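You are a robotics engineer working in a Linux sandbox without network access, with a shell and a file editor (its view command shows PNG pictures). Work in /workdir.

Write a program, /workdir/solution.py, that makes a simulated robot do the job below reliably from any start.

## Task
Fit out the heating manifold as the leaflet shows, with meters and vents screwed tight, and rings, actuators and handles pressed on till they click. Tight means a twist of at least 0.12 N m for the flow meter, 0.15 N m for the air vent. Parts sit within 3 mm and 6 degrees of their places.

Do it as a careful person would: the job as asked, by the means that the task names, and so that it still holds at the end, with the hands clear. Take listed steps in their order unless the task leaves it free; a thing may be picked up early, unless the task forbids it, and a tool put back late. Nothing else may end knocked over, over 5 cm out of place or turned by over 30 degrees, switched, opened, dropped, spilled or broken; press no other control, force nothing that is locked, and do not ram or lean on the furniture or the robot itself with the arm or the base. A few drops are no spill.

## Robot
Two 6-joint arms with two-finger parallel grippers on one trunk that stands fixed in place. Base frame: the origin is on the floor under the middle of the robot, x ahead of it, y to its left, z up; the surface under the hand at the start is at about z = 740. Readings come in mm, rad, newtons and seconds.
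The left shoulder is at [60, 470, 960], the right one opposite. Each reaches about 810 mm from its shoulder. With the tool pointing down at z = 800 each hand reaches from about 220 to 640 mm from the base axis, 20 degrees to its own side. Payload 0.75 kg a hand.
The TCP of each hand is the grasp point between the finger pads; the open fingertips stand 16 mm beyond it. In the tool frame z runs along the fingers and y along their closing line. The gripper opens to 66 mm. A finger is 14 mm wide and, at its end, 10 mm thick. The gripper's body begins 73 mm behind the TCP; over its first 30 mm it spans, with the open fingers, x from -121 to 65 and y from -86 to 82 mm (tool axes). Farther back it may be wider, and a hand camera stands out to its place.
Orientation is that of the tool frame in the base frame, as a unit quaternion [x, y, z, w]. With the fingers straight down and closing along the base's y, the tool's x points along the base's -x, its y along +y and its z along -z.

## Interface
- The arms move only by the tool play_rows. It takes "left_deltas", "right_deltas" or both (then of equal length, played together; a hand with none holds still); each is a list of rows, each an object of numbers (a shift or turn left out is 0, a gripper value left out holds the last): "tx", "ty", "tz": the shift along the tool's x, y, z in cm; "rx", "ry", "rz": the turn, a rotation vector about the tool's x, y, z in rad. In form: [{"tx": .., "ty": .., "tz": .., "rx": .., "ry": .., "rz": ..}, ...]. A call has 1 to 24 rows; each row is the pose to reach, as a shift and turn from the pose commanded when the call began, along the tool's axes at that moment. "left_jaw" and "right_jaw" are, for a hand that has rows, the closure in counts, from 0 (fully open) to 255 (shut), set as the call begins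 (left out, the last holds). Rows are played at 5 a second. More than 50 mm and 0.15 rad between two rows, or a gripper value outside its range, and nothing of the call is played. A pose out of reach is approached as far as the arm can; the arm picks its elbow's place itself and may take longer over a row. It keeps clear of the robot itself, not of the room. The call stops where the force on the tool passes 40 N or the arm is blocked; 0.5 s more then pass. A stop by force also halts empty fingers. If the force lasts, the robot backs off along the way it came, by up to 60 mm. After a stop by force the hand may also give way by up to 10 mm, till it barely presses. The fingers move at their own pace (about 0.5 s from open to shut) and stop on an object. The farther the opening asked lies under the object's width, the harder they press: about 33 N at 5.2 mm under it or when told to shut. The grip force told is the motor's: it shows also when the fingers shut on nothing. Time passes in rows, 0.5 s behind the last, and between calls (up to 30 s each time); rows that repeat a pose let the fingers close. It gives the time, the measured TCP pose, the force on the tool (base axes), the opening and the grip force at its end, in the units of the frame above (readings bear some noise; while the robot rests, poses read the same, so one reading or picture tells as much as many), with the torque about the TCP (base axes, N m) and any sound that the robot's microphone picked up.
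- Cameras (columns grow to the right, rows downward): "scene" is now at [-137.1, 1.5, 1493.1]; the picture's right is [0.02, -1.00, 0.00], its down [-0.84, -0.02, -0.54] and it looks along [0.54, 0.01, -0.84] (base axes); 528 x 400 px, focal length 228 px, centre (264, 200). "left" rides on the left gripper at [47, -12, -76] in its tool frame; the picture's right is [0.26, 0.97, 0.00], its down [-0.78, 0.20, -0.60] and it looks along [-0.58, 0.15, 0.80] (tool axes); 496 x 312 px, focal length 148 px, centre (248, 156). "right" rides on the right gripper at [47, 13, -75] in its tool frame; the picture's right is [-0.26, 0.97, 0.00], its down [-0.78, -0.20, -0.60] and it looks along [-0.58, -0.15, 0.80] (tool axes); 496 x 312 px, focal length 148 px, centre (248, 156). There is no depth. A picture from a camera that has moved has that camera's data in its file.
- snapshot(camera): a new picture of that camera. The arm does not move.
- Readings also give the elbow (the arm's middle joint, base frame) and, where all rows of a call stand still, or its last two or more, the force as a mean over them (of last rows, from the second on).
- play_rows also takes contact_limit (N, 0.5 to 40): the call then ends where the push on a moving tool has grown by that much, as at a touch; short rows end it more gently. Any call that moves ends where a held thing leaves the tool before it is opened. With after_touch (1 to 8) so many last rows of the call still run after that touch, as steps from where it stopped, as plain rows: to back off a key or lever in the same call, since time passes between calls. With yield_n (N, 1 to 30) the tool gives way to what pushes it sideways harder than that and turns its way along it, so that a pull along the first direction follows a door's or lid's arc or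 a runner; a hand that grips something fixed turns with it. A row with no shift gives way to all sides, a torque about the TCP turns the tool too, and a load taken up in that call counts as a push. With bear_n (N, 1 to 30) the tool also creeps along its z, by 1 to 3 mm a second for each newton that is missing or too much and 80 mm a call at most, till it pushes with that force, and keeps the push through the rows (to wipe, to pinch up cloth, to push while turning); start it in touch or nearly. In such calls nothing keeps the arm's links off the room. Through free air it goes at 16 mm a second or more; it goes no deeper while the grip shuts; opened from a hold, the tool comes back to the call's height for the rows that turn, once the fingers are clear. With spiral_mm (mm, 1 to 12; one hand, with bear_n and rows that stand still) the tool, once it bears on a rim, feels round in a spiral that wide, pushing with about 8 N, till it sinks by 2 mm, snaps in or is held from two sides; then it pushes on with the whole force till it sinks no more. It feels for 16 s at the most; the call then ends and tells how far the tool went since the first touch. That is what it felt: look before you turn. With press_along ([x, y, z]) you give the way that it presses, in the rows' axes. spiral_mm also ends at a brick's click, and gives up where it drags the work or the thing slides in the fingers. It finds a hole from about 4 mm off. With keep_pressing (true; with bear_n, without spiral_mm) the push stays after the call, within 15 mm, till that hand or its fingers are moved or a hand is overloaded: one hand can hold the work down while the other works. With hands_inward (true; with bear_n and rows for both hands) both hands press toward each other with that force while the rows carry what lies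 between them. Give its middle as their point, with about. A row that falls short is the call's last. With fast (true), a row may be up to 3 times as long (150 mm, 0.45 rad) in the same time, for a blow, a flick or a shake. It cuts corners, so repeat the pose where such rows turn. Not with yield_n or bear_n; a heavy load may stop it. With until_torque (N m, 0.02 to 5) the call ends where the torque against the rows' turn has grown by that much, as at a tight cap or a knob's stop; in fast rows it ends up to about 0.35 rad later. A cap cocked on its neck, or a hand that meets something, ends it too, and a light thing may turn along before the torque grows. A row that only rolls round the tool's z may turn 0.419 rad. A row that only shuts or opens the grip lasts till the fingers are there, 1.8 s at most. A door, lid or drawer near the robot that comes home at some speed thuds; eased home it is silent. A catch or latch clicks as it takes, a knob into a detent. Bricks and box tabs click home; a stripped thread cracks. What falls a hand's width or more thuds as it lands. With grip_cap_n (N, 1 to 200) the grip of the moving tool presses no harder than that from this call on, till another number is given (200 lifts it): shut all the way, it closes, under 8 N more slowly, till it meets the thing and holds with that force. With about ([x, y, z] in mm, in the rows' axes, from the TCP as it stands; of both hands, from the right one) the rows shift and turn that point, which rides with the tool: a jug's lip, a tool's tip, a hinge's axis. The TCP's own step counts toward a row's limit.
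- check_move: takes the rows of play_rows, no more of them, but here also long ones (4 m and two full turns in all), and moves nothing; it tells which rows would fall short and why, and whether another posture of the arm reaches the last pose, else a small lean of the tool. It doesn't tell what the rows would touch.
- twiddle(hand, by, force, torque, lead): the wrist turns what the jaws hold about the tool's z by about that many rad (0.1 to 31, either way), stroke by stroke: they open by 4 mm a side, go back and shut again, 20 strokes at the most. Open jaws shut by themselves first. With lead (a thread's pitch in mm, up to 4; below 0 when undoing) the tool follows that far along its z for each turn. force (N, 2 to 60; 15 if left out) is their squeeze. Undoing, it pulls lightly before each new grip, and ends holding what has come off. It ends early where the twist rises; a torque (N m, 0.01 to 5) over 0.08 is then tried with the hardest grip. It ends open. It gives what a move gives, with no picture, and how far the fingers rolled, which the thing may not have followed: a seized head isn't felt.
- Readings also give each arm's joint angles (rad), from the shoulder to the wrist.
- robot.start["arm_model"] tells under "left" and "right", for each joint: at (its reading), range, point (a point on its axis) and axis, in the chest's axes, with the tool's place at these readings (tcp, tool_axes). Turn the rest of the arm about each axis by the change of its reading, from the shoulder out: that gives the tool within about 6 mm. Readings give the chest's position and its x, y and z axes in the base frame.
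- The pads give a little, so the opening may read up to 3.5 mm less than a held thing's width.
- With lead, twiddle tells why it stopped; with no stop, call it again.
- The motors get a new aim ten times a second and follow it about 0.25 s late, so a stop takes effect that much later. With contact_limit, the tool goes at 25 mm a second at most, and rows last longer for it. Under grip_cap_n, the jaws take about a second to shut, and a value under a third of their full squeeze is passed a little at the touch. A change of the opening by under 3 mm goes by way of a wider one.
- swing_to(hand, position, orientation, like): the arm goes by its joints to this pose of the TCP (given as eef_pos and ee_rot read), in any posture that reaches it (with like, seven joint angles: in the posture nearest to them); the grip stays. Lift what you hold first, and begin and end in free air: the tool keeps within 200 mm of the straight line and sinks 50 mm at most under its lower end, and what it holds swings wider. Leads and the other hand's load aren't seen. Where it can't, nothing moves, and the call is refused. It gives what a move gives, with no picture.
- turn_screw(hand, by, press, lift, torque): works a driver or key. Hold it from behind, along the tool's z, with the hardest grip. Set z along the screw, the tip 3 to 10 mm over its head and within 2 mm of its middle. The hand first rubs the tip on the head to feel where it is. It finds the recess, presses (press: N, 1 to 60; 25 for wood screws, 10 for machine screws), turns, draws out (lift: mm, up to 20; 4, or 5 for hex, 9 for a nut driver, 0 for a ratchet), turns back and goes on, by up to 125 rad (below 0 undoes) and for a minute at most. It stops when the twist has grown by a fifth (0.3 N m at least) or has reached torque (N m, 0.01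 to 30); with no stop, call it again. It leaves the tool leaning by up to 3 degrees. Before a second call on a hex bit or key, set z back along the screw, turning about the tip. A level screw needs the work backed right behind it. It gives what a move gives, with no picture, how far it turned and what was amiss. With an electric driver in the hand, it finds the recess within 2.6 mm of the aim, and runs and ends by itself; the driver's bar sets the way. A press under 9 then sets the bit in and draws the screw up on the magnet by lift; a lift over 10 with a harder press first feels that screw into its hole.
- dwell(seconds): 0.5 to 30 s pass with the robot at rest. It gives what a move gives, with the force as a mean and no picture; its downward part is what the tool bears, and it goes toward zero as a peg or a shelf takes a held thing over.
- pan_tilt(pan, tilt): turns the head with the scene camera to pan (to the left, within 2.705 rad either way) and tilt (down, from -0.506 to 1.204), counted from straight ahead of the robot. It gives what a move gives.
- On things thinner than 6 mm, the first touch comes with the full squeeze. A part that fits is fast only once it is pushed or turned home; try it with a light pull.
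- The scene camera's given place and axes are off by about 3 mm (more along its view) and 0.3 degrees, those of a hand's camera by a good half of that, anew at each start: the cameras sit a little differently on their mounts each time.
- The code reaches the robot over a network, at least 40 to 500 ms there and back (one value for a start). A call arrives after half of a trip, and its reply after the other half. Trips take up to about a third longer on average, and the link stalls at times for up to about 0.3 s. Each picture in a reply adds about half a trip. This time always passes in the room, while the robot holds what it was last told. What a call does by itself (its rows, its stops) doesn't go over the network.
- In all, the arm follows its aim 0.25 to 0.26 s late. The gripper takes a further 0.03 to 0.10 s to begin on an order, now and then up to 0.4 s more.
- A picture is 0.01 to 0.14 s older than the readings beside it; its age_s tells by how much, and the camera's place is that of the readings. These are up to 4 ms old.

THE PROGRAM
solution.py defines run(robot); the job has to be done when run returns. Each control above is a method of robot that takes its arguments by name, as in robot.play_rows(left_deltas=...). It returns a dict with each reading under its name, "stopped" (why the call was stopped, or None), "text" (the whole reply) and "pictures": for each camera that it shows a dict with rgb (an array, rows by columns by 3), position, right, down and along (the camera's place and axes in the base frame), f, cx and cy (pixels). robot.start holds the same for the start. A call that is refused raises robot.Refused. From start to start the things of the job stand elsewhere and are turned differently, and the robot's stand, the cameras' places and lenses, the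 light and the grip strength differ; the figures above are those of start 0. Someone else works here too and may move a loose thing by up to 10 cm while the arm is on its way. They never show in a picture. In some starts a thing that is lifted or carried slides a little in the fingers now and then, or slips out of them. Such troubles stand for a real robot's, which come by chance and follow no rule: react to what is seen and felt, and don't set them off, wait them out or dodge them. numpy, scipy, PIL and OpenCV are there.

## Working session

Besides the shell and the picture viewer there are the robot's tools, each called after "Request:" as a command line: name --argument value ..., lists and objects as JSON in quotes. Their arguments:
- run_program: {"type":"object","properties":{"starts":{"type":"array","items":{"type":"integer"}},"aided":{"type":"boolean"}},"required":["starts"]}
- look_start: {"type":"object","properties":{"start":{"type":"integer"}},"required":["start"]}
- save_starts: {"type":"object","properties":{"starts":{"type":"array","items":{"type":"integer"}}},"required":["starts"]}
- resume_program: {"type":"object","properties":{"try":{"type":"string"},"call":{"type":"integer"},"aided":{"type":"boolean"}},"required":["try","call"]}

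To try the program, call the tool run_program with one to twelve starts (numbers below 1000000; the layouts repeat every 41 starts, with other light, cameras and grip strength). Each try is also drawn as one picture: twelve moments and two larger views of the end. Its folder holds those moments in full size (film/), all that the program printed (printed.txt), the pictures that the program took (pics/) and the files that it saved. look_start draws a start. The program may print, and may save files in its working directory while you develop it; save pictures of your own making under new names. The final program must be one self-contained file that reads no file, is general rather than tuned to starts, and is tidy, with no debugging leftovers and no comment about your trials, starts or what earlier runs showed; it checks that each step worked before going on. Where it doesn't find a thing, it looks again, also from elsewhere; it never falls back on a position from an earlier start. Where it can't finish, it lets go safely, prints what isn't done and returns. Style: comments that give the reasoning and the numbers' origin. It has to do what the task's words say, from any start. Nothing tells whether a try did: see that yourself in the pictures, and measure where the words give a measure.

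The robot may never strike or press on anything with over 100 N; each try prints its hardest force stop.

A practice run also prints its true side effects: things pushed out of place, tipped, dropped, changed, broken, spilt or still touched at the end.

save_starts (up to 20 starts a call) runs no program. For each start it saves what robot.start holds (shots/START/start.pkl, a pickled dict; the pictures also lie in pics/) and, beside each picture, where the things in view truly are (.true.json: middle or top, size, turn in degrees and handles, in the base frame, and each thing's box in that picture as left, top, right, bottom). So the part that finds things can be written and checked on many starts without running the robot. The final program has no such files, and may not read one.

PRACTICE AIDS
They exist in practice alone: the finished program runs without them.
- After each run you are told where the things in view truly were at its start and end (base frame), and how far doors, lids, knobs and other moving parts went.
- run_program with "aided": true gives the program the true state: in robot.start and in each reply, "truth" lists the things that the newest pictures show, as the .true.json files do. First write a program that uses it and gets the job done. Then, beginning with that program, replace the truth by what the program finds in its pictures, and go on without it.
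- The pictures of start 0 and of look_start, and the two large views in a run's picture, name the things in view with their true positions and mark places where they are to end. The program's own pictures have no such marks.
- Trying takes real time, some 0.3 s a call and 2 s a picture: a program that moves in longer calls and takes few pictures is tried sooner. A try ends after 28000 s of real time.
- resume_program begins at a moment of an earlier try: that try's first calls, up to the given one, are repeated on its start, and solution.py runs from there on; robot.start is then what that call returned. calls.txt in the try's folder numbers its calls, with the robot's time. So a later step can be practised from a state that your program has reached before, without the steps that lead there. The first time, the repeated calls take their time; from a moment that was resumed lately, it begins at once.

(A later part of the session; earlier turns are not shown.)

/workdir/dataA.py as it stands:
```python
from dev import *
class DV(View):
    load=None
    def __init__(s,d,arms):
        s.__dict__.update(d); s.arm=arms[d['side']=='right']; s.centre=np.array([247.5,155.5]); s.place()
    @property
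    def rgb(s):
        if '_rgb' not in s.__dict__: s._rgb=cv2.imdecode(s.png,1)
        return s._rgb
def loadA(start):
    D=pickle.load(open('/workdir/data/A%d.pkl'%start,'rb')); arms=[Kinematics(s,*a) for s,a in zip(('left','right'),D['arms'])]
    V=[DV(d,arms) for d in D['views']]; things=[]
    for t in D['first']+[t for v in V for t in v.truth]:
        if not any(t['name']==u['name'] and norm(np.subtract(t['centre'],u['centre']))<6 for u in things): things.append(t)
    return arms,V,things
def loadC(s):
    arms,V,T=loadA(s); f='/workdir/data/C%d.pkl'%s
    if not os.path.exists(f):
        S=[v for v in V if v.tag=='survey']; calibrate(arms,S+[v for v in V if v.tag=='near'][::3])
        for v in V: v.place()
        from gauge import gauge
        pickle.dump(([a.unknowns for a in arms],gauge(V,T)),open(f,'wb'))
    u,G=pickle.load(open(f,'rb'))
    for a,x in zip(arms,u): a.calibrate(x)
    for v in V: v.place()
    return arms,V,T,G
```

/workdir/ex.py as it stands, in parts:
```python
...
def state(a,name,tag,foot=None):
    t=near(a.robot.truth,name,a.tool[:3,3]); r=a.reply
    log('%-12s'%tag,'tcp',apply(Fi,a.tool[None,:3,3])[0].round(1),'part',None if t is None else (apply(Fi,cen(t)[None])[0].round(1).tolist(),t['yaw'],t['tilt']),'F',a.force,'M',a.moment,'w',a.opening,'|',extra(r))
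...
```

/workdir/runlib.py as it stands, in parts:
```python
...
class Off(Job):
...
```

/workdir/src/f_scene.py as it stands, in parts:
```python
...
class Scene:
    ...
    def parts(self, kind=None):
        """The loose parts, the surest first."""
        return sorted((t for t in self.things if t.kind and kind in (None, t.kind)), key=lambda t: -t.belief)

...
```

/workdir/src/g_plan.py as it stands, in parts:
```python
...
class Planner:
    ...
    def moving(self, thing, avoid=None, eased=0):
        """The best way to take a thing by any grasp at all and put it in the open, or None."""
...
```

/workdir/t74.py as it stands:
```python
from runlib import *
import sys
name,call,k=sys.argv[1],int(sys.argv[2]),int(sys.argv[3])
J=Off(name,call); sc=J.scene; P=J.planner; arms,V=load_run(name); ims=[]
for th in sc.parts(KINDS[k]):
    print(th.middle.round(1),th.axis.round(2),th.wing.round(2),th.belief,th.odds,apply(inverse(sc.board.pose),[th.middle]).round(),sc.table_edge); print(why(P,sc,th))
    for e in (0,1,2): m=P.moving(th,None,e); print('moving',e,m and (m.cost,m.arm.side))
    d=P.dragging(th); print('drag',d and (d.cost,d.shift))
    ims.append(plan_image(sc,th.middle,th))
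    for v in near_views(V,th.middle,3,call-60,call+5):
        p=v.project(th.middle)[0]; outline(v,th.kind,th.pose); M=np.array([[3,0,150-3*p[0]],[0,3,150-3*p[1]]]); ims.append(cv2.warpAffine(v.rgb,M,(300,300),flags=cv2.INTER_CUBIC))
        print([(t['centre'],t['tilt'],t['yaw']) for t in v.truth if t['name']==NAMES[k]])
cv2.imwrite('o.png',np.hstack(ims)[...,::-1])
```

```bash
cd /workdir; sed -n 97,109p runs/043_start402/calls.log | cut -c1-230; echo; sed -n 95,123p runs/043_start390/calls.log | cut -c1-200; python t74.py 043_start402 109 2
```

```text
97 227.0 play_rows {'left_deltas': 22, 'left_jaw': 35} 56.9 66.2 [328.9, 496.5, 1060.3] [325.0, -498.5, 1060.4] [2.2, 1.0, 1.2] [0.1, 0.3, 0.5] 
98 232.4 play_rows {'right_deltas': 23, 'right_jaw': 0} 56.9 66.2 [328.1, 496.7, 1059.6] [571.9, -259.9, 982.0] [2.2, 1.0, 0.2] [-4.3, -1.3, -1.1] 
99 236.9 play_rows {'right_deltas': 18, 'right_jaw': 0} 56.9 66.2 [327.8, 496.9, 1059.5] [588.3, -97.1, 809.8] [2.5, -0.8, 0.1] [0.5, 1.1, 0.3] 
100 None snapshot {'camera': 'right'}
101 238.9 play_rows {'right_deltas': 1, 'right_jaw': 255} 56.9 0.0 [327.6, 496.9, 1059.4] [585.5, -98.6, 801.2] [1.2, -0.2, 0.5] [-2.8, -1.1, -0.3] 
102 240.7 play_rows {'right_deltas': 5, 'right_jaw': 255} 56.9 0.0 [327.8, 497.2, 1059.4] [585.8, -98.6, 786.8] [1.7, 0.2, 0.1] [-2.8, -1.7, 1.0] 
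103 242.2 play_rows {'right_deltas': 3, 'right_jaw': 255} 56.9 0.0 [327.7, 497.2, 1059.4] [587.3, -97.7, 787.4] [0.6, 1.7, 1.3] [-5.0, -3.5, 0.5] 
104 247.4 play_rows {'right_deltas': 22, 'right_jaw': 255, 'bear_n': 3, 'press_along': [-0.11074178664880145, 0.3408281736463907, 0.9335804264972019]} 56.9 0.0 [327.5, 497.4, 1059.4] [567.3, -56.9, 757.5] [0.7, -0.6, -0.2] [-5.2, 
105 248.5 swing_to {'hand': 'right'} 56.9 0.0 [327.4, 497.4, 1059.4] [567.1, -56.8, 757.7] [0.8, 0.2, -0.2] [0.1, 0.3, -0.5] 
106 250.9 play_rows {'right_deltas': 8, 'right_jaw': 255} 56.9 0.0 [327.3, 497.5, 1059.4] [575.0, -51.5, 862.0] [0.8, -0.8, -0.2] [6.3, 4.5, 0.1] 
107 256.6 play_rows {'right_deltas': 23, 'right_jaw': 0} 56.9 66.1 [327.0, 497.5, 1059.5] [571.6, -82.2, 870.9] [0.9, -0.6, 0.5] [-0.6, -0.3, -1.2] 
108 258.4 play_rows {'right_deltas': 5, 'right_jaw': 0} 56.9 66.1 [326.9, 497.5, 1059.5] [570.6, -86.3, 870.6] [0.6, -0.7, -0.6] [-0.5, -0.6, -1.1] 
109 None snapshot {'camera': 'right'}

95 186.9 play_rows {'right_deltas': 23, 'right_jaw': 0} 66.0 66.1 [327.1, 499.9, 1060.9] [525.7, -51.4, 887.7] [-0.2, 0.0, 0.4] [-3.8, -5.2, -0.4] 
96 192.1 play_rows {'right_deltas': 23, 'right_jaw': 0} 66.0 66.1 [327.1, 500.0, 1060.9] [597.4, -47.4, 808.0] [0.3, -0.4, -0.5] [-0.2, 0.8, 0.4] 
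97 None snapshot {'camera': 'right'}
98 193.2 play_rows {'right_deltas': 1, 'right_jaw': 255} 66.0 0.2 [327.1, 500.0, 1060.9] [597.8, -47.8, 807.6] [-0.6, 0.5, 0.1] [0.0, 0.1, 0.3] 
99 194.9 play_rows {'right_deltas': 6, 'right_jaw': 255} 66.0 0.2 [327.1, 499.9, 1060.8] [598.2, -47.4, 793.3] [-0.6, 0.1, -0.6] [-7.5, -5.1, 4.6] 
100 196.1 play_rows {'right_deltas': 3, 'right_jaw': 255} 66.0 0.2 [327.0, 499.9, 1060.8] [598.9, -47.5, 792.7] [1.0, -0.7, 0.7] [-11.7, -7.4, 8.1] 
101 197.3 play_rows {'right_deltas': 3, 'right_jaw': 255} 66.0 0.2 [327.0, 499.9, 1060.8] [597.5, -47.8, 791.2] [1.0, 0.5, 0.7] [-10.9, -4.7, 11.5] 
102 198.4 play_rows {'right_deltas': 3, 'right_jaw': 255} 66.0 0.2 [327.0, 499.9, 1060.8] [597.7, -47.8, 791.3] [1.1, 0.5, 0.0] [-7.7, -1.7, 12.7] 
103 199.6 play_rows {'right_deltas': 3, 'right_jaw': 255} 66.0 0.2 [327.0, 499.9, 1060.8] [597.8, -47.6, 791.6] [0.7, 0.2, 0.4] [-7.4, -3.4, 12.9] 
104 200.8 play_rows {'right_deltas': 3, 'right_jaw': 255} 66.0 0.2 [327.0, 499.9, 1060.8] [599.0, -47.8, 792.6] [0.0, -0.2, 0.3] [-10.1, -7.8, 9.9] 
105 201.9 play_rows {'right_deltas': 3, 'right_jaw': 255} 66.0 0.2 [326.9, 499.8, 1060.8] [599.1, -47.7, 792.4] [1.4, 0.3, 0.5] [-10.9, -4.2, 9.6] 
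106 203.1 play_rows {'right_deltas': 3, 'right_jaw': 255} 66.0 0.2 [326.9, 499.8, 1060.8] [597.8, -48.2, 790.6] [-0.2, -0.9, 0.3] [-8.9, -2.7, 10.4] 
107 204.3 play_rows {'right_deltas': 3, 'right_jaw': 255} 66.0 0.2 [326.9, 499.8, 1060.8] [598.4, -47.7, 791.4] [0.6, 0.5, 0.9] [-10.6, -6.6, 11.4] 
108 209.3 play_rows {'right_deltas': 22, 'right_jaw': 255, 'bear_n': 3, 'press_along': [-1.6388973105778067e-16, -0.6691306063588582, 0.7431448254773942]} 66.0 0.2 [326.8, 499.8, 1060.8] [565.8, -47.7
109 210.1 swing_to {'hand': 'right'} 66.0 0.2 [326.8, 499.8, 1060.8] [565.8, -47.8, 757.9] [0.9, 0.0, -0.5] [0.4, 0.5, 0.7] 
110 212.2 play_rows {'right_deltas': 8, 'right_jaw': 255} 66.0 0.2 [326.8, 499.8, 1060.8] [581.9, -30.7, 862.4] [-0.4, 0.6, -0.5] [2.1, 1.1, -0.6] 
111 217.4 play_rows {'right_deltas': 23, 'right_jaw': 0} 66.0 65.6 [326.8, 499.7, 1060.8] [580.1, -71.0, 890.0] [0.5, -0.4, -0.6] [-1.4, -0.8, 0.9] 
112 220.0 play_rows {'right_deltas': 10, 'right_jaw': 0} 66.0 65.6 [326.8, 499.7, 1060.9] [567.1, -67.2, 880.5] [0.4, -0.7, 0.9] [1.1, 1.0, 1.0] 
113 None snapshot {'camera': 'right'}
114 225.7 play_rows {'right_deltas': 17, 'right_jaw': 0} 66.0 65.6 [326.7, 499.7, 1060.9] [590.4, -40.8, 818.8] [0.0, -0.7, 0.2] [1.0, 1.2, 1.1] 
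115 None snapshot {'camera': 'right'}
116 227.0 play_rows {'right_deltas': 1, 'right_jaw': 255} 66.0 0.1 [326.7, 499.7, 1060.9] [588.9, -41.7, 813.3] [0.4, -0.1, 0.3] [0.8, 2.1, -0.5] 
117 228.8 play_rows {'right_deltas': 6, 'right_jaw': 255} 66.0 0.1 [326.7, 499.7, 1060.9] [590.9, -39.2, 795.5] [-0.1, 0.1, -0.3] [-3.9, -4.5, 1.0] 
118 229.9 play_rows {'right_deltas': 3, 'right_jaw': 255} 66.0 0.1 [326.7, 499.7, 1060.9] [589.4, -39.8, 792.1] [0.1, 0.2, 0.1] [-2.7, -3.1, 0.5] 
119 234.9 play_rows {'right_deltas': 22, 'right_jaw': 255, 'bear_n': 3, 'press_along': [0.22885614589044845, 0.6287770931374196, 0.7431448254773942]} 66.0 0.1 [326.7, 499.7, 1061.0] [482.1, -46.4, 757
120 235.7 swing_to {'hand': 'right'} 66.0 0.1 [326.7, 499.7, 1061.0] [481.4, -47.0, 757.6] [0.6, -0.2, 0.3] [-0.9, -1.1, 1.1] 
121 237.9 play_rows {'right_deltas': 8, 'right_jaw': 255} 66.0 0.1 [326.7, 499.7, 1061.0] [484.1, -45.5, 869.7] [-0.3, 0.1, 0.2] [1.2, 2.4, -1.0] 
122 240.9 play_rows {'right_deltas': 12, 'right_jaw': 0} 66.0 65.6 [326.7, 499.7, 1061.0] [538.2, -41.0, 882.0] [0.9, 0.2, 0.8] [-5.2, -4.5, 0.3] 
123 None snapshot {'camera': 'right'}
[445.4 285.7 769.4] [0. 0. 1.] [0. 1. 0.] 4.0 45.07355018092742 [[ -7. 139.  29.]] 254.5
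lean 20016 reach 17602 body 9944 fingers 1190 reach+body 9266 reach+fingers 1032 body+fingers 863 all 840
moving 0 (np.float64(0.7303516657405615), 'left')
moving 1 (np.float64(0.33177659188603437), 'left')
moving 2 (np.float64(0.33177659188603437), 'left')
drag (np.float64(3.7532834515104465), array([  4.34, -24.62,   0.  ]))
[([299.0, 78.0, 751.0], 81, -111.0), ([445.0, 284.0, 769.0], 0, 176.0)]
[299.7  78.6 751.8] [-0.99 -0.    0.16] [0. 1. 0.] 4.0 39.868939929068794 [[-154.  -67.   12.]] 254.5
lean 9814 reach 8663 body 3082 fingers 1096 reach+body 2839 reach+fingers 1092 body+fingers 640 all 640
moving 0 (np.float64(0.044071422094698054), 'left')
moving 1 (np.float64(0.044071422094698054), 'left')
moving 2 (np.float64(0.044071422094698054), 'left')
drag (np.float64(3.774181984630316), array([ 4.34, 24.62,  0.  ]))
[([299.0, 78.0, 751.0], 81, -111.0)]
[ 586.7 -104.1  751.6] [0.04 0.99 0.16] [0. 1. 0.] 1.0 5.1 [[ 133. -251.   12.]] 254.5
lean 9814 reach 2268 body 123 fingers 1097 reach+body 0 reach+fingers 220 body+fingers 10 all 0
moving 0 None
moving 1 None
moving 2 None
drag None
[([299.0, 78.0, 751.0], 81, -111.0), ([445.0, 284.0, 769.0], 0, 176.0), ([585.0, -106.0, 751.0], 81, -179.0)]
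[([445.0, 284.0, 769.0], 0, 176.0), ([585.0, -106.0, 751.0], 81, -179.0)]
[([445.0, 284.0, 769.0], 0, 176.0), ([585.0, -106.0, 751.0], 81, -179.0)]
```

View /workdir/o.png

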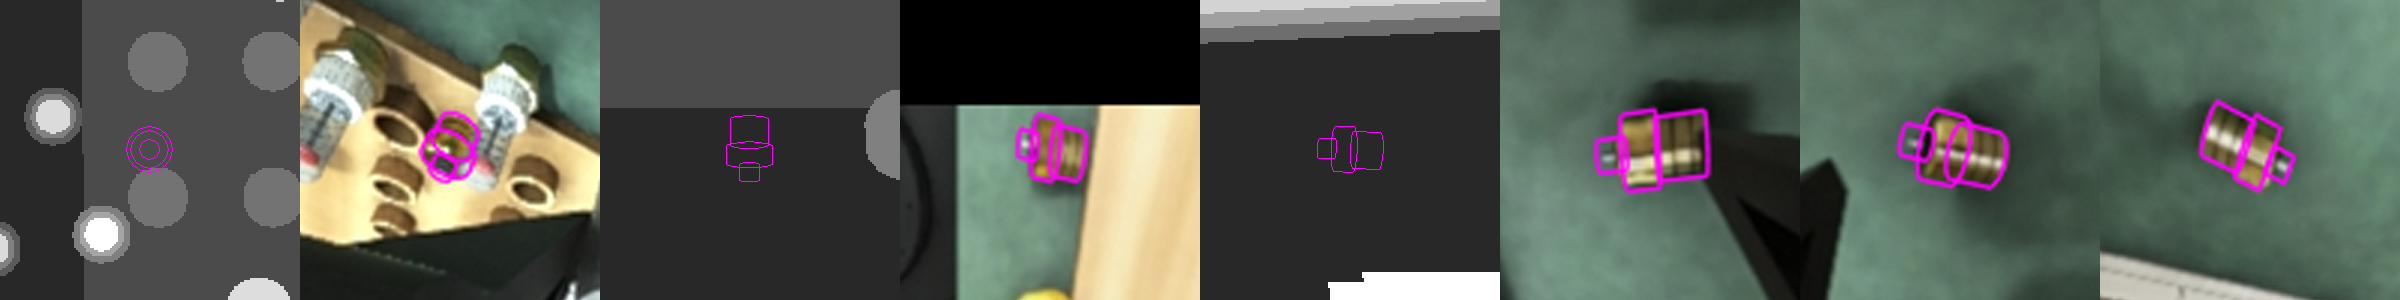

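```bash
cd /workdir; ls runs/043_start390/ck | sort -n | tr '\n' ' '; cat runlib.py | cut -c1-260 | head -70; python t74.py 043_start390 94 6; cp o.png o1.png; python t74.py 043_start390 215 6; python -c "
import cv2,numpy as np
a,b=cv2.imread('o1.png'),cv2.imread('o.png'); cv2.imwrite('o.png',np.vstack([a[:,:1200],b[:,:1200]]))"
```

```text
74.pkl 94.pkl 113.pkl 123.pkl 142.pkl 147.pkl 159.pkl 177.pkl 199.pkl 213.pkl 217.pkl 221.pkl 228.pkl 233.pkl 237.pkl 242.pkl 249.pkl 254.pkl 259.pkl 263.pkl 270.pkl 275.pkl 279.pkl 283.pkl 290.pkl 295.pkl 299.pkl 304.pkl import os; os.environ['OMP_NUM_THREADS']=os.environ['OPENBLAS_NUM_THREADS']='1'
from dataA import *
from vis import *
from i_job import *
import glob
NAMES=['flow meter','lock ring','valve insert','valve actuator','air vent','dial thermometer','blue wing handle','red wing handle','inlet cap']
def load_run(name):
    p='/workdir/runs/%s/'%name; arms=[Kinematics(s,a[0],a[1]) for s,a in zip(('left','right'),pickle.load(open(p+'cal.pkl','rb')))]
    for a,c in zip(arms,pickle.load(open(p+'cal.pkl','rb'))): a.calibrate(c[2])
    V=[]
    with open(p+'views.pkl','rb') as f:
        while True:
            try: V.append(DV(pickle.load(f),arms))
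            except EOFError: break
    return arms,V
def outline(w,kind,P,col=(255,0,255)):
    for sol in apply(P,kind.solids): cv2.polylines(w.rgb,[cv2.convexHull(np.round(w.project(sol)[0]*16).astype('i'))],True,col,1,cv2.LINE_AA,4)
def text(im,s,y=12): cv2.putText(im,s,(2,y),0,.42,(0,255,255),1); return im
class Off(Job):
    def __init__(s,name,call):
        p='/workdir/runs/%s/ck/'%name; n=max(int(f[:-4]) for f in os.listdir(p) if int(f[:-4])<=call); st=pickle.load(open(p+'%d.pkl'%n,'rb')); s.call=n
        sc=s.scene=Scene(); s.arms=[]
        for side,(sh,m,u,c,k,j,pk) in zip(('left','right'),st['arms']): a=Kinematics(side,sh,m); a.calibrate(u); a.side,a.q,a.load,a.opening=side,c,None,66; a.tool=a.true(c); s.arms.append(a)
        for t,(f,d) in zip(sc.seats,st['seats']): t.filled,t.done=f,d
        for f,(x,w) in zip((sc.manifold,sc.board),st['fix']): f.state,f.weight=x,w
        sc.table_edge=st['edge']; sc.located=True
        for d in st['things']: t=Thing.__new__(Thing); t.__dict__.update(d); t.prior=d.get('prior',.1*t.axis); t.scene=sc; t.kind=KINDS[t.mark] if t.mark<PORT else None; sc.things.append(t)
        s.planner=Planner(sc,s.arms)
def plan_image(sc,c,th=None,half=75,size=300):
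    H=Heights(sc.solids([th])); k=(np.array(c[:2])-H.CORNER).astype(int); im=np.clip((H.plans[0][k[0]-half:k[0]+half,k[1]-half:k[1]+half]/10-740)*2.5+40,0,255).astype('u1'); im=cv2.cvtColor(cv2.resize(im,(size,size),interpolation=0),cv2.COLOR_GRAY2RGB)
    if th:
        for sol in apply(th.pose,th.kind.solids): cv2.polylines(im,[cv2.convexHull(np.round((sol[:,:2]-c[:2]+half)[:,::-1]*size/2/half).astype('i'))],True,(255,0,255),1)
    return im[::-1,::-1].copy()
def near_views(V,c,n,lo=0,hi=1e9):
    W=[v for v in V if lo<=v.call<=hi and v.shows(c,400) and not v.hides(c)]
    return sorted(W,key=lambda v:norm(v.eye-c))[:n]
def why(P,sc,th):
    kind=th.kind; H=Heights(sc.solids([th])); g=P.any_grasp[kind]; F=frames_of(kind,th.pose); T=(F[:,None]@g['tool']).reshape(-1,4,4); W=np.tile(g['span'],len(F))
    m=(-T[:,2,2]>np.cos(58*DEG))&(np.abs(T[:,2,1])<.7); T,W=T[m],W[m]; r=np.any([a.reaches(T) for a in P.arms],0); b=H.gap(apply(T,BODY),3)>6; f=H.gap(finger_points(T,W),0)>1.2
    return 'lean %d reach %d body %d fingers %d reach+body %d reach+fingers %d body+fingers %d all %d'%(m.sum(),r.sum(),b.sum(),f.sum(),(r&b).sum(),(r&f).sum(),(b&f).sum(),(r&b&f).sum())
[618.  -54.3 750.7] [0. 0. 1.] [-0.88 -0.47 -0.  ] 4.0 59.85163646638478 [[ 118. -192.   11.]] 302.5
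lean 16516 reach 1790 body 670 fingers 758 reach+body 0 reach+fingers 40 body+fingers 137 all 0
moving 0 None
moving 1 None
moving 2 None
drag None
[([620.0, -47.0, 750.0], 0, 28.0)]
[]
[([620.0, -47.0, 750.0], 0, 28.0)]
[603.9 -60.7 746.6] [-0.88  0.48  0.  ] [ 0.62  0.78 -0.  ] 1.0 4.8999999999999995 [[ 103. -199.    7.]] 302.5
lean 1172 reach 72 body 0 fingers 20 reach+body 0 reach+fingers 0 body+fingers 0 all 0
moving 0 None
moving 1 None
moving 2 None
drag None
[([607.0, -43.0, 752.0], 79, 53.0)]
[([607.0, -43.0, 752.0], 79, 53.0)]
[([604.0, -55.0, 747.0], 90, 53.0)]
```

View /workdir/o.png

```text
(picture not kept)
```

```bash
cd /workdir; cat src/d_kit.py
```

```text
from c_calib import *  # DEV

# ---------------------------------------------------------------- the kit's shapes
#
# All sizes were measured in the hand cameras' pictures. A solid is the 32 corners of a prism.

def post(radius, low, high, at=(0.0, 0.0)):
    """An upright cylinder."""
    rim = radius * heading(np.arange(16) * np.pi / 8) + [*at, 0]
    return np.vstack([rim + low * EZ, rim + high * EZ])


def block(xs, ys, zs):
    """A box between two x, two y and two z."""
    return np.tile([[x, y, z] for x in xs for y in ys for z in zs], (4, 1)).astype(float)


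class Kind:
    """A kind of loose part. Its frame sits at its middle, z from foot to top, y along a handle's wings.

    stack: its sections as (radius, from, to), measured from the foot; for a handle, half its
    thickness and half its span take the radius' place.
    holds: heights above the foot at which the fingers may take it, the best first.
    rests: tilts (degrees) at which it stays on a table, each with how little use that is for fitting it.
    """

    def __init__(self, index, name, stack, holds, rests):
        self.index, self.name, self.holds, self.rests = index, name, holds, rests
        self.winged = len(stack[0]) == 4
        self.length = max(section[-1] for section in stack)
        self.stack = np.array(stack, float)
        self.stack[:, -2:] -= self.length / 2
        self.solids = np.array([block((-s[0], s[0]), (-s[1], s[1]), s[2:]) if self.winged else post(*s)
                                for s in self.stack])
        self.points = np.unique(self.solids.reshape(-1, 3), axis=0)
        self.radius = norm(self.points[:, :2]).max()
        steps = 2 if self.winged else 36
        self.symmetries = pose(np.zeros(3), turn(np.arange(steps)[:, None] * 2 * np.pi / steps * EZ))

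    def lowest(self, rotation):
        """How far its lowest point lies under its middle."""
        return -(rotation[..., 2, :] @ self.points.T).min(-1)

    def contains(self, points, margin):
        """Which points, given in its frame, lie in it or within a margin of it."""
        x, y, z = np.asarray(points).T
        return np.any([(np.maximum(abs(x) - s[0], abs(y) - s[1]) if self.winged else np.hypot(x, y) - s[0]) < margin
                       for s in self.stack] & (z > self.stack[:, -2:-1] - margin) & (z < self.stack[:, -1:] + margin), 0)


HANDLE_STACK = [(6.5, 7.5, 0, 17), (4, 26, 7, 21)]
METER = Kind(0, "flow meter", [(9.5, 0, 13.5), (13, 13.5, 21), (9.75, 21, 36), (7, 36, 72)], (48, 56, 66, 30, 17, 3), {0: 0, 95: 2})
RING = Kind(1, "lock ring", [(14.5, 0, 13)], (6.5, 9), {0: 0, 90: 2, 180: 4})
INSERT = Kind(2, "valve insert", [(9.3, 0, 13.5), (11.4, 13.5, 23), (5, 23, 31)], (17, 20), {0: 0, 81: 2, 147: 6})
ACTUATOR = Kind(3, "actuator", [(19.5, 0, 52.5)], (36, 24), {0: 0, 90: 2, 180: 4})
VENT = Kind(4, "air vent", [(7.75, 0, 12.5), (11, 12.5, 21), (15.2, 21, 59), (4.25, 59, 67)], (40, 52, 27), {0: 0.3, 87: 2})
THERMOMETER = Kind(5, "thermometer", [(4.25, 0, 21.5), (19, 21.5, 34)], (27, 30, 9), {0: 0.8, 56: 0.8, 90: 2, 180: 4})
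BLUE_HANDLE = Kind(6, "blue handle", HANDLE_STACK, (12, 8, 16), {0: 0, 90: 2, 180: 4})
RED_HANDLE = Kind(7, "red handle", HANDLE_STACK, (12, 8, 16), {0: 0, 90: 2, 180: 4})
CAP = Kind(8, "inlet cap", [(19, 0, 20)], (10, 13), {0: 0, 90: 0.5, 180: 4})
KINDS = [METER, RING, INSERT, ACTUATOR, VENT, THERMOMETER, BLUE_HANDLE, RED_HANDLE, CAP]

# What else the nets know, numbered on from the kinds: the tops of the manifold's ports, wells and
# stems, its two ends, the board's sleeves, small packs, and a foot corner of a standing leaflet.
PORT, WELL, STEM, INLET, PLUG, SLEEVE, PACK, CORNER = range(9, 17)
CLASSES = 17

# The manifold's frame lies on the table under the middle ports. x runs along the bars, away from
# the inlets; the blue bar lies at y = -48 and z = 60, the red one at y = 48 and z = 80.
BLUE_BAR, RED_BAR = BARS = np.array([[0, -48.0, 60], [0, 48.0, 80]])
LOOPS = (50, 0, -50)

# Each bar's features as (class, place along the bar, top above its axis, radius).
BAR_FEATURES = ([(PORT, x, 34, 14.5) for x in LOOPS] + [(PORT, 100, 34, 12), (WELL, -100, 42, 9),
                (STEM, -153, 41, 4), (INLET, -194, 0, 0), (PLUG, 127, 0, 0)])
MANIFOLD_MARKS = [(mark, bar + [x, 0, top]) for bar in BARS for mark, x, top, _ in BAR_FEATURES]
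MANIFOLD_SOLIDS = np.array(
    [post(radius, 0, bar[2] + top, (x, bar[1])) for bar in BARS for _, x, top, radius in BAR_FEATURES if radius]
    + [post(9, 0, bar[2] + 32, (-153, bar[1])) for bar in BARS]
    + [block(xs, bar[1] + np.array([-r, r]), (0, bar[2] + r)) for bar in BARS
       for xs, r in (((-194, -177), 16.5), ((-177, 130), 21))]
    + [block((x - 14, x + 14), (-96, 96), (0, 7)) for x in (-85, 85)])

# The kit's board has its frame on the table under its middle. Sleeves as (x, y, radius, top).
BOARD_HALF = np.array([132.5, 170.0])
BOARD_HEIGHT = 14.0
SLEEVES = ([(x, y, 13.5, 30) for x in (36, -32) for y in (134, 76.5, 19)]
           + [(104, y, 12, 30) for y in (-76, -139.5)] + [(36, y, 8.5, 37) for y in (-55, -129)])
BOARD_MARKS = [(SLEEVE, pose([x, y, top])) for x, y, _, top in SLEEVES]
BOARD_SOLIDS = np.array([block(*np.outer(BOARD_HALF, [-1, 1]), (0, BOARD_HEIGHT))]
                        + [post(radius, 0, top, (x, y)) for x, y, radius, top in SLEEVES])

# A leaflet is a tent card, 420 wide, 193 deep and 265 high: here a stair that encloses it, with x
# along its foot from a corner and y toward its back.
LEAFLET_SOLIDS = np.array([block((-5, 425), (96.5 * z / 265 - 14, 200), (0, z + 8)) for z in np.linspace(20, 265, 13)])

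TRUNK_FRONT = 130.0


class Seat:
    """A part's place on the manifold.

    middle: where the part's middle ends up. entry: the length over which it slides in a close fit.
    guide: the length before that over which it passes loosely over something.
    thread: the last part of the entry, which is covered by screwing. torque: what counts as tight.
    """

    def __init__(self, kind, bar, along, height, entry, guide=0.0, clicks=False, thread=0.0, torque=0.0):
        self.kind, self.entry, self.mouth = kind, entry, entry + guide
        self.clicks, self.thread, self.torque = clicks, thread, torque
        self.name = "%s on the %s bar at %d" % (kind.name, "red" if bar[1] > 0 else "blue", along)
        self.middle = bar + [along, 0, height]
        # Caps point out of the inlets; the others stand upright, handles in line with their bar.
        self.local = pose(self.middle, turn(-np.pi / 2 * EY if kind is CAP else np.pi / 2 * EZ))
        self.filled = False      # a part sits here
        self.done = False        # ... and is known to be home, clicked in or screwed tight
        self.turned = 0.0        # how far it has been screwed in


def leaflet_steps():
    """The seats in the leaflet's order."""
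    return ([Seat(METER, RED_BAR, x, 56, 14, thread=5, torque=0.12) for x in LOOPS]
            + [Seat(RING, RED_BAR, x, 48, 14.5, guide=36, clicks=True) for x in LOOPS]
            + [Seat(INSERT, BLUE_BAR, x, 36, 13.5) for x in LOOPS]
            + [Seat(ACTUATOR, BLUE_BAR, x, 52, 9, guide=17, clicks=True) for x in LOOPS]
            + [Seat(VENT, bar, 100, 54, 13.5, thread=4, torque=0.15) for bar in BARS[::-1]]
            + [Seat(THERMOMETER, bar, -100, 38, 21) for bar in BARS[::-1]]
            + [Seat(kind, bar, -153, 41, 10.5, clicks=True) for kind, bar in zip((BLUE_HANDLE, RED_HANDLE), BARS)]
            + [Seat(CAP, bar, -187.5, 0, 16.5) for bar in BARS[::-1]])
```

```bash
cd /workdir; for f in $(grep -l "'bear_n': 3," runs/*/calls.log); do echo -n "$(dirname $f | cut -d/ -f2):$(grep -c "'bear_n': 3," $f) "; done; echo; cat > t81.py <<'EOF'
from runlib import *
import sys,f_scene
f_scene.Eyes=lambda:None
for name,call,k,filled in (('043_start402',96,2,0),('043_start402',96,2,6),('043_start390',94,6,0),('043_start390',94,6,16)):
    J=Off(name,call); sc=J.scene; P=J.planner; th=max(sc.parts(KINDS[k]),key=lambda t:t.middle[0])
    for i,s in enumerate(sc.seats): s.filled=i<filled
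    sc.things=[t for t in sc.things if not t.kind or t is th]
    print(name,filled,th.middle.round(),sc.manifold.state.round(1)); s0=sc.manifold.state.copy()
    for dx in (40,20,0,-20,-40,-70):
        row=[]
        for dy in (20,0,-20,-40,-60):
            sc.manifold.state=s0+[dx,dy,0]; m=P.moving(th); e=m or P.moving(th,None,1); row.append('%5.1f '%m.cost if m else '%5.1fe'%e.cost if e else '   -  ')
        print(dx,*row)
EOF
python t81.py
```

```text
026_start101:3 026_start103:1 026_start107:3 026_start121:3 027_start133:2 031_start134:6 031_start137:1 031_start138:2 031_start140:1 033_start167:4 034_start137:1 042_start360:2 042_start361:4 042_start364:3 042_start365:2 043_start369:1 043_start383:1 043_start390:5 043_start402:34 043_start443:6 
043_start402 0 [ 586. -104.  752.] [ 454.3 -290.4    4.7]
40    -      -      -      -      -  
20    -      -      -      -     4.0e
0    -      -      -     5.6e   0.8 
-20    -      -     4.4e   1.6    0.8 
-40   2.5e   2.5e   2.1e   0.8    0.8 
-70   0.8    0.8    0.8    0.8    0.8 
043_start402 6 [ 586. -104.  752.] [ 454.3 -290.4    4.7]
40    -      -      -      -      -  
20    -      -      -      -     4.0e
0    -      -      -     5.6e   0.8 
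-20    -      -     4.4e   1.6    0.8 
-40   2.5e   2.5e   2.1e   0.8    0.8 
-70   0.8    0.8    0.8    0.8    0.8 
043_start390 0 [618. -54. 751.] [ 497.7 -298.1    4.7]
40    -      -     5.9    5.9    5.2 
20    -      -     5.9e   5.9    5.0 
0    -      -     5.9e   2.6    2.6 
-20    -      -     4.2e   2.6    2.6 
-40    -      -     5.0    2.6    2.6 
-70   3.4    2.6    2.6    2.6    2.6 
043_start390 16 [618. -54. 751.] [ 497.7 -298.1    4.7]
40    -      -     5.9    5.9    5.2 
20    -      -     5.9e   5.9    5.0 
0    -      -     5.9e   2.6    2.6 
-20    -      -     4.2e   2.6    2.6 
-40    -      -     5.0    2.6    2.6 
-70   3.4    2.6    2.6    2.6    2.6 
```

```bash
cd /workdir; sed -n '/^class Arm/,$p' src/b_arm.py; sed -n 1,40p src/a_base.py; cat ed.py mk.py; grep -n "manifold.pose\|board.pose" src/*.py | cut -c1-150
```

```text
class Arm(Kinematics):
    """Moves one arm to true poses, making up for its sag and friction."""

    def __init__(self, robot, side):
        chest = np.array(robot.start["chest position"]).round()
        super().__init__(side, chest + robot.start["arm_model"][side]["point"][1],
                         inverse(given_tool(robot.start, side)) @ given_camera(robot.start["pictures"][side]))
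        self.robot, self.side = robot, side
        self.jaw, self.load, self.clicked = 0, None, False
        self.read(robot.start)
        self.forget_command()

    def read(self, reply):
        self.reply = reply
        self.stopped = reply.get("stopped") or ("out of reach" if "out of reach" in reply["text"] else None)
        self.listen(reply)
        self.opening = reply[self.side + "_width"]
        self.force = np.array(reply[self.side + "_ft_force"])
        self.moment = np.array(reply[self.side + "_moment"])
        self.q = self.sharpen(np.array(reply[self.side + "_joint angles"])[MOVING_JOINTS], given_tool(reply, self.side))
        return reply

    def listen(self, reply):
        """A catch snaps or clicks as it takes, and pops as it lets go."""
        for sound in re.findall(r"\b(snap|click|pop)\b", reply["text"].partition("heard")[2]):
            self.clicked = sound != "pop"

    @property
    def tool(self):
        return self.true(self.q)

    def forget_command(self):
        """After a stop the command is unknown; take the one that would hold the arm where it is."""
        command = self.q - self.sag(self.q)
        # A too straight elbow is bent in such a way that the hand stays about where it is.
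        command += max(JOINT_LOW[2] - 0.04 - command[2], 0) * np.array([0, -0.5, 1, 0, -0.5, 0])
        self.command, self.command_known = np.clip(command, JOINT_LOW - 0.04, JOINT_HIGH + 0.015), False

    def look(self):
        reply = self.robot.snapshot(camera=self.side)
        self.listen(reply)
        return View(self, reply["pictures"][self.side])

    def restate_command(self):
        """Rows count from the last command, so an unknown one is first replaced by the only absolute order there is."""
        if self.command_known:
            return
        t = self.nominal(self.command)
        self.read(self.robot.swing_to(hand=self.side, position=t[:3, 3].tolist(),
                                      orientation=Rotation.from_matrix(t[:3, :3]).as_quat().tolist(),
                                      like=np.insert(self.command, 2, 0).tolist()))
        self.command_known = not self.stopped

    def rows(self, commands, pace=0.13, **options):
        """Plays joint commands, in rows of at most 45 mm and pace rad; returns why it was stopped, or None."""
        for _ in range(2):      # even steps of the joints are uneven for the tool, so a second round is needed
            commands = np.vstack([self.command, commands])
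            distances, rotations = apart(self.nominal(commands[:-1]), self.nominal(commands[1:]))
            counts = np.maximum(distances / 46, rotations / pace).astype(int) + 1
            commands = np.vstack([np.linspace(a, b, count + 1)[1:] for a, b, count in zip(commands, commands[1:], counts)])
        per_call = min(24, int(3 / pace))     # a call's whole turn stays under half a turn
        for first in range(0, len(commands), per_call):
            batch = commands[first:first + per_call]
            rows = [dict(zip(("tx", "ty", "tz", "rx", "ry", "rz"), (*(t[:3, 3] / 10).tolist(), *rotvec(t[:3, :3]).tolist())))
                    for t in inverse(self.nominal(self.command)) @ self.nominal(batch)]
            self.read(self.robot.play_rows(**{self.side + "_deltas": rows, self.side + "_jaw": self.jaw}, **options))
            self.command = batch[-1]
            if self.stopped or "bear_n" in options:
                self.forget_command()
                break
        return self.stopped

    def follow(self, path, **options):
        """Takes the joints through a path of readings; returns why it was stopped, or None."""
        self.restate_command()
        path = np.asarray(path)
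        lead = STICTION * np.tanh(np.diff(np.vstack([self.q, path]), axis=0) / 0.001)
        commands = path - self.sag(path) + lead
        # The arm creeps on for most of a second; the last command is held, so that readings and pictures show it at rest.
        return self.rows(np.vstack([commands, commands[-1], commands[-1]]), **options)

    def line(self, goal, step=25.0):
        """Joint readings on the straight way to a pose, at most step mm and 0.1 rad apart."""
        distance, rotation = apart(self.tool, goal)
        count = max(1, int(np.ceil(max(distance / step, rotation / 0.1))))
        path = self.joints(between(self.tool, goal, np.arange(1, count + 1) / count))
        if not np.all(np.abs(np.diff(np.vstack([self.q, path]), axis=0)) < 0.6):
            raise Trouble("a pose is out of reach")
        return path

    def move(self, goal, step=25.0, **options):
        return self.follow(self.line(goal, step), **options)

    def edge(self, goal, step=25.0):
        """A short move. A joint that already leans the right way keeps its lead, so the errors of SAG drop out."""
        self.restate_command()
        path = self.line(goal, step)
        short, slack = path[-1] - self.q, self.command + self.sag(self.q) - self.q
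        lead = np.sign(short) * np.clip(np.sign(short) * slack, 0.9 * STICTION, 1.5 * STICTION + 0.005)
        commands = np.where(np.abs(short) > 7e-4, path - self.sag(path) + lead, self.command)
        return self.rows(np.vstack([commands, commands[-1], commands[-1]]))

    def settle(self, goal, along, tolerance=0.6, leeway=1.4):
        """Nudges the tool till it is within a tolerance of a line through the goal, and within a leeway along it.

        The joints stick and slip by a millimetre or two, so that may take several goes.
        """
        for nudge in range(8):
            miss, eased = self.tool[:3, 3] - goal[:3, 3], max(1, nudge / 4)
            level = abs(miss @ along) < leeway * eased
            if level and norm(np.cross(miss, along)) < tolerance * eased and apart(self.tool, goal)[1] < 0.014 * eased:
                return
            if norm(self.force) > 17:      # more than friction explains: it bears on something
                return
            if self.edge(shifted(goal, level * (miss @ along) * along)):
                raise Trouble("a nudge was stopped: %s" % self.stopped)

    def roll(self, by, pace, **options):
        """Turns the tool about its z and leaves the other joints' commands alone; returns how far it went."""
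        self.restate_command()
        before = self.q[5]
        self.rows(self.command + by * self.sign * np.eye(6)[5], pace, **options)
        return (self.q[5] - before) * self.sign

    def stay(self, count=1, **options):
        return self.rows(np.tile(self.command, (count, 1)), **options)

    def aim_jaws(self, opening):
        """Sets the opening that the fingers take during the next rows."""
        self.jaw = int(round(np.clip(255 * (1 - opening / FULL_OPENING), 0, 255)))

    def grip(self, opening):
        self.aim_jaws(opening)
        self.stay()
import base64
import itertools
import re
import zlib

import cv2
import numpy as np
from scipy.optimize import least_squares
from scipy.spatial.transform import Rotation

# Lengths are in mm, angles in rad, forces in N, all in the base frame.
TABLE_Z = 740.0
EX, EY, EZ = np.eye(3)
DEG = np.pi / 180


class Trouble(Exception):
    """A step did not work out; whoever catches this looks again and tries anew."""


def note(*words):
    """Reports progress."""
    print(*words)


# ---------------------------------------------------------------- geometry

def unit(v):
    v = np.asarray(v, float)
    return v / np.maximum(np.linalg.norm(v, axis=-1, keepdims=True), 1e-12)


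def norm(v):
    return np.linalg.norm(v, axis=-1)


def turn(rotvec):
    """Rotation matrices from rotation vectors."""
    return Rotation.from_rotvec(rotvec).as_matrix()

def sub(f,a,b,n=1):
    s=open(f).read(); assert s.count(a)==n,(f,a,s.count(a)); open(f,'w').write(s.replace(a,b))
def between(f,a,b,new):
    s=open(f).read(); assert s.count(a)==1,(f,a,s.count(a)); i=s.index(a); j=s.index(b,i); open(f,'w').write(s[:i]+new+s[j:])
A,B,C,D,E,F,G,H,I=('/workdir/src/%s.py'%n for n in('a_base','b_arm','c_calib','d_kit','e_net','f_scene','g_plan','h_work','i_job'))
"""builds the one-file program: python mk.py [out] [k]"""
import sys,re,zlib,base64,pickle,glob,numpy as np
def pack(nets,k):
    blob=b''
    for n,P in enumerate(nets):
        for i,l in enumerate(P):
            for j,p in enumerate(l):
                if n==0 and i<len(P)-1: p=p[:,:p.shape[1]//4]
                fine=30 if i==0 else 20 if i==len(P)-1 else k*(1.5 if len(l)==2 or n==0 else 1)
                step=np.maximum(np.sqrt((p**2).mean(0))/fine,np.abs(p).max(0)/126).clip(1e-5).astype('<f2')
                if len(p)==1: step=np.maximum(np.abs(p[0])/100,1e-5).astype('<f2')
                blob+=np.array(p.shape,'<u2').tobytes()+step.tobytes()+np.round(p/step.astype('f4')).clip(-127,127).astype('i1').tobytes()
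    z=zlib.compressobj(9,zlib.DEFLATED,15,9,zlib.Z_HUFFMAN_ONLY); t=base64.b85encode(z.compress(blob)+z.flush()).decode()
    return '\n'.join(t[i:i+130] for i in range(0,len(t),130)),str(tuple(tuple(len(l) for l in P) for P in nets))
def build(k=8,names=('D.pkl','F.pkl')):
    nets=[pickle.load(open('/workdir/ml/'+n,'rb')) for n in names]; nets[1][-1]=[np.pad(p,((0,0),(0,15-p.shape[1]))) for p in nets[1][-1]]
    parts=[''.join(l for l in open(f) if '# DEV' not in l).strip('\n') for f in sorted(glob.glob('/workdir/src/[a-j]_*.py'))]
    text,lay=pack(nets,k); return ('\n\n\n'.join(parts)+'\n').replace('LAYOUTS_HERE',lay).replace('WEIGHTS_HERE',text)
if __name__=='__main__':
    s=build(float(sys.argv[2]) if len(sys.argv)>2 else 8); open(sys.argv[1] if len(sys.argv)>1 else '/workdir/final.py','w').write(s); print(len(s),'bytes',s.count('\n'),'lines')
src/f_scene.py:179:        return self.manifold.pose @ seat.local
src/f_scene.py:192:        return thing.kind.contains(apply(inverse(thing.pose) @ self.board.pose, walls), -4.5).any()
src/f_scene.py:198:        local = apply(inverse(self.board.pose), [point])[0]
src/f_scene.py:206:        return ((apply(inverse(self.manifold.pose), points)[..., 0] < 205)
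src/f_scene.py:207:                & np.all(apply(inverse(self.board.pose), points)[..., :2] < [330, 470], -1))
src/f_scene.py:216:        local = apply(inverse(self.manifold.pose), [sighting.middle])[0]
src/f_scene.py:310:                 and b.middle[1] - a.middle[1] > 395 and apply(inverse(self.board.pose), [b.middle])[0, 1] < 100]
src/f_scene.py:319:            standing = [((self.board.pose @ pose([150, y, 0]))[:3, 3], EY) for y in (-560, -380)]
src/f_scene.py:322:        corners = [at for at in apply(inverse(self.board.pose), np.reshape(corners, (-1, 3))) if at[1] > 100]
src/f_scene.py:324:        standing += [(corner, EY) for corner in apply(self.board.pose, corners)]
src/f_scene.py:334:        manifold, board = self.manifold.pose, self.board.pose
src/g_plan.py:259:            aside = -apply(inverse(self.scene.manifold.pose), spots)[:, 0]
src/h_work.py:55:        self.local, self.axis = inverse(scene.manifold.pose) @ frame, scene.seat_pose(seat)[:3, 2]
src/h_work.py:59:        return shifted(self.scene.manifold.pose @ self.local, out * self.axis) @ inverse(self.load.pose)
src/h_work.py:309:            back = ((board.first_pose @ inverse(board.pose) @ start - start)[:3, 3]) * (tugs > 0)
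src/h_work.py:404:            self.look_over(apply(self.scene.manifold.pose, [[-90, 0, 100]])[0], yaw, 60, arm, search=False)
src/i_job.py:67:                self.look_over(apply(self.scene.board.pose, [[180, y, 0]])[0], yaw, 110)
src/i_job.py:71:        board, manifold = self.scene.board.pose, self.scene.manifold.pose
```

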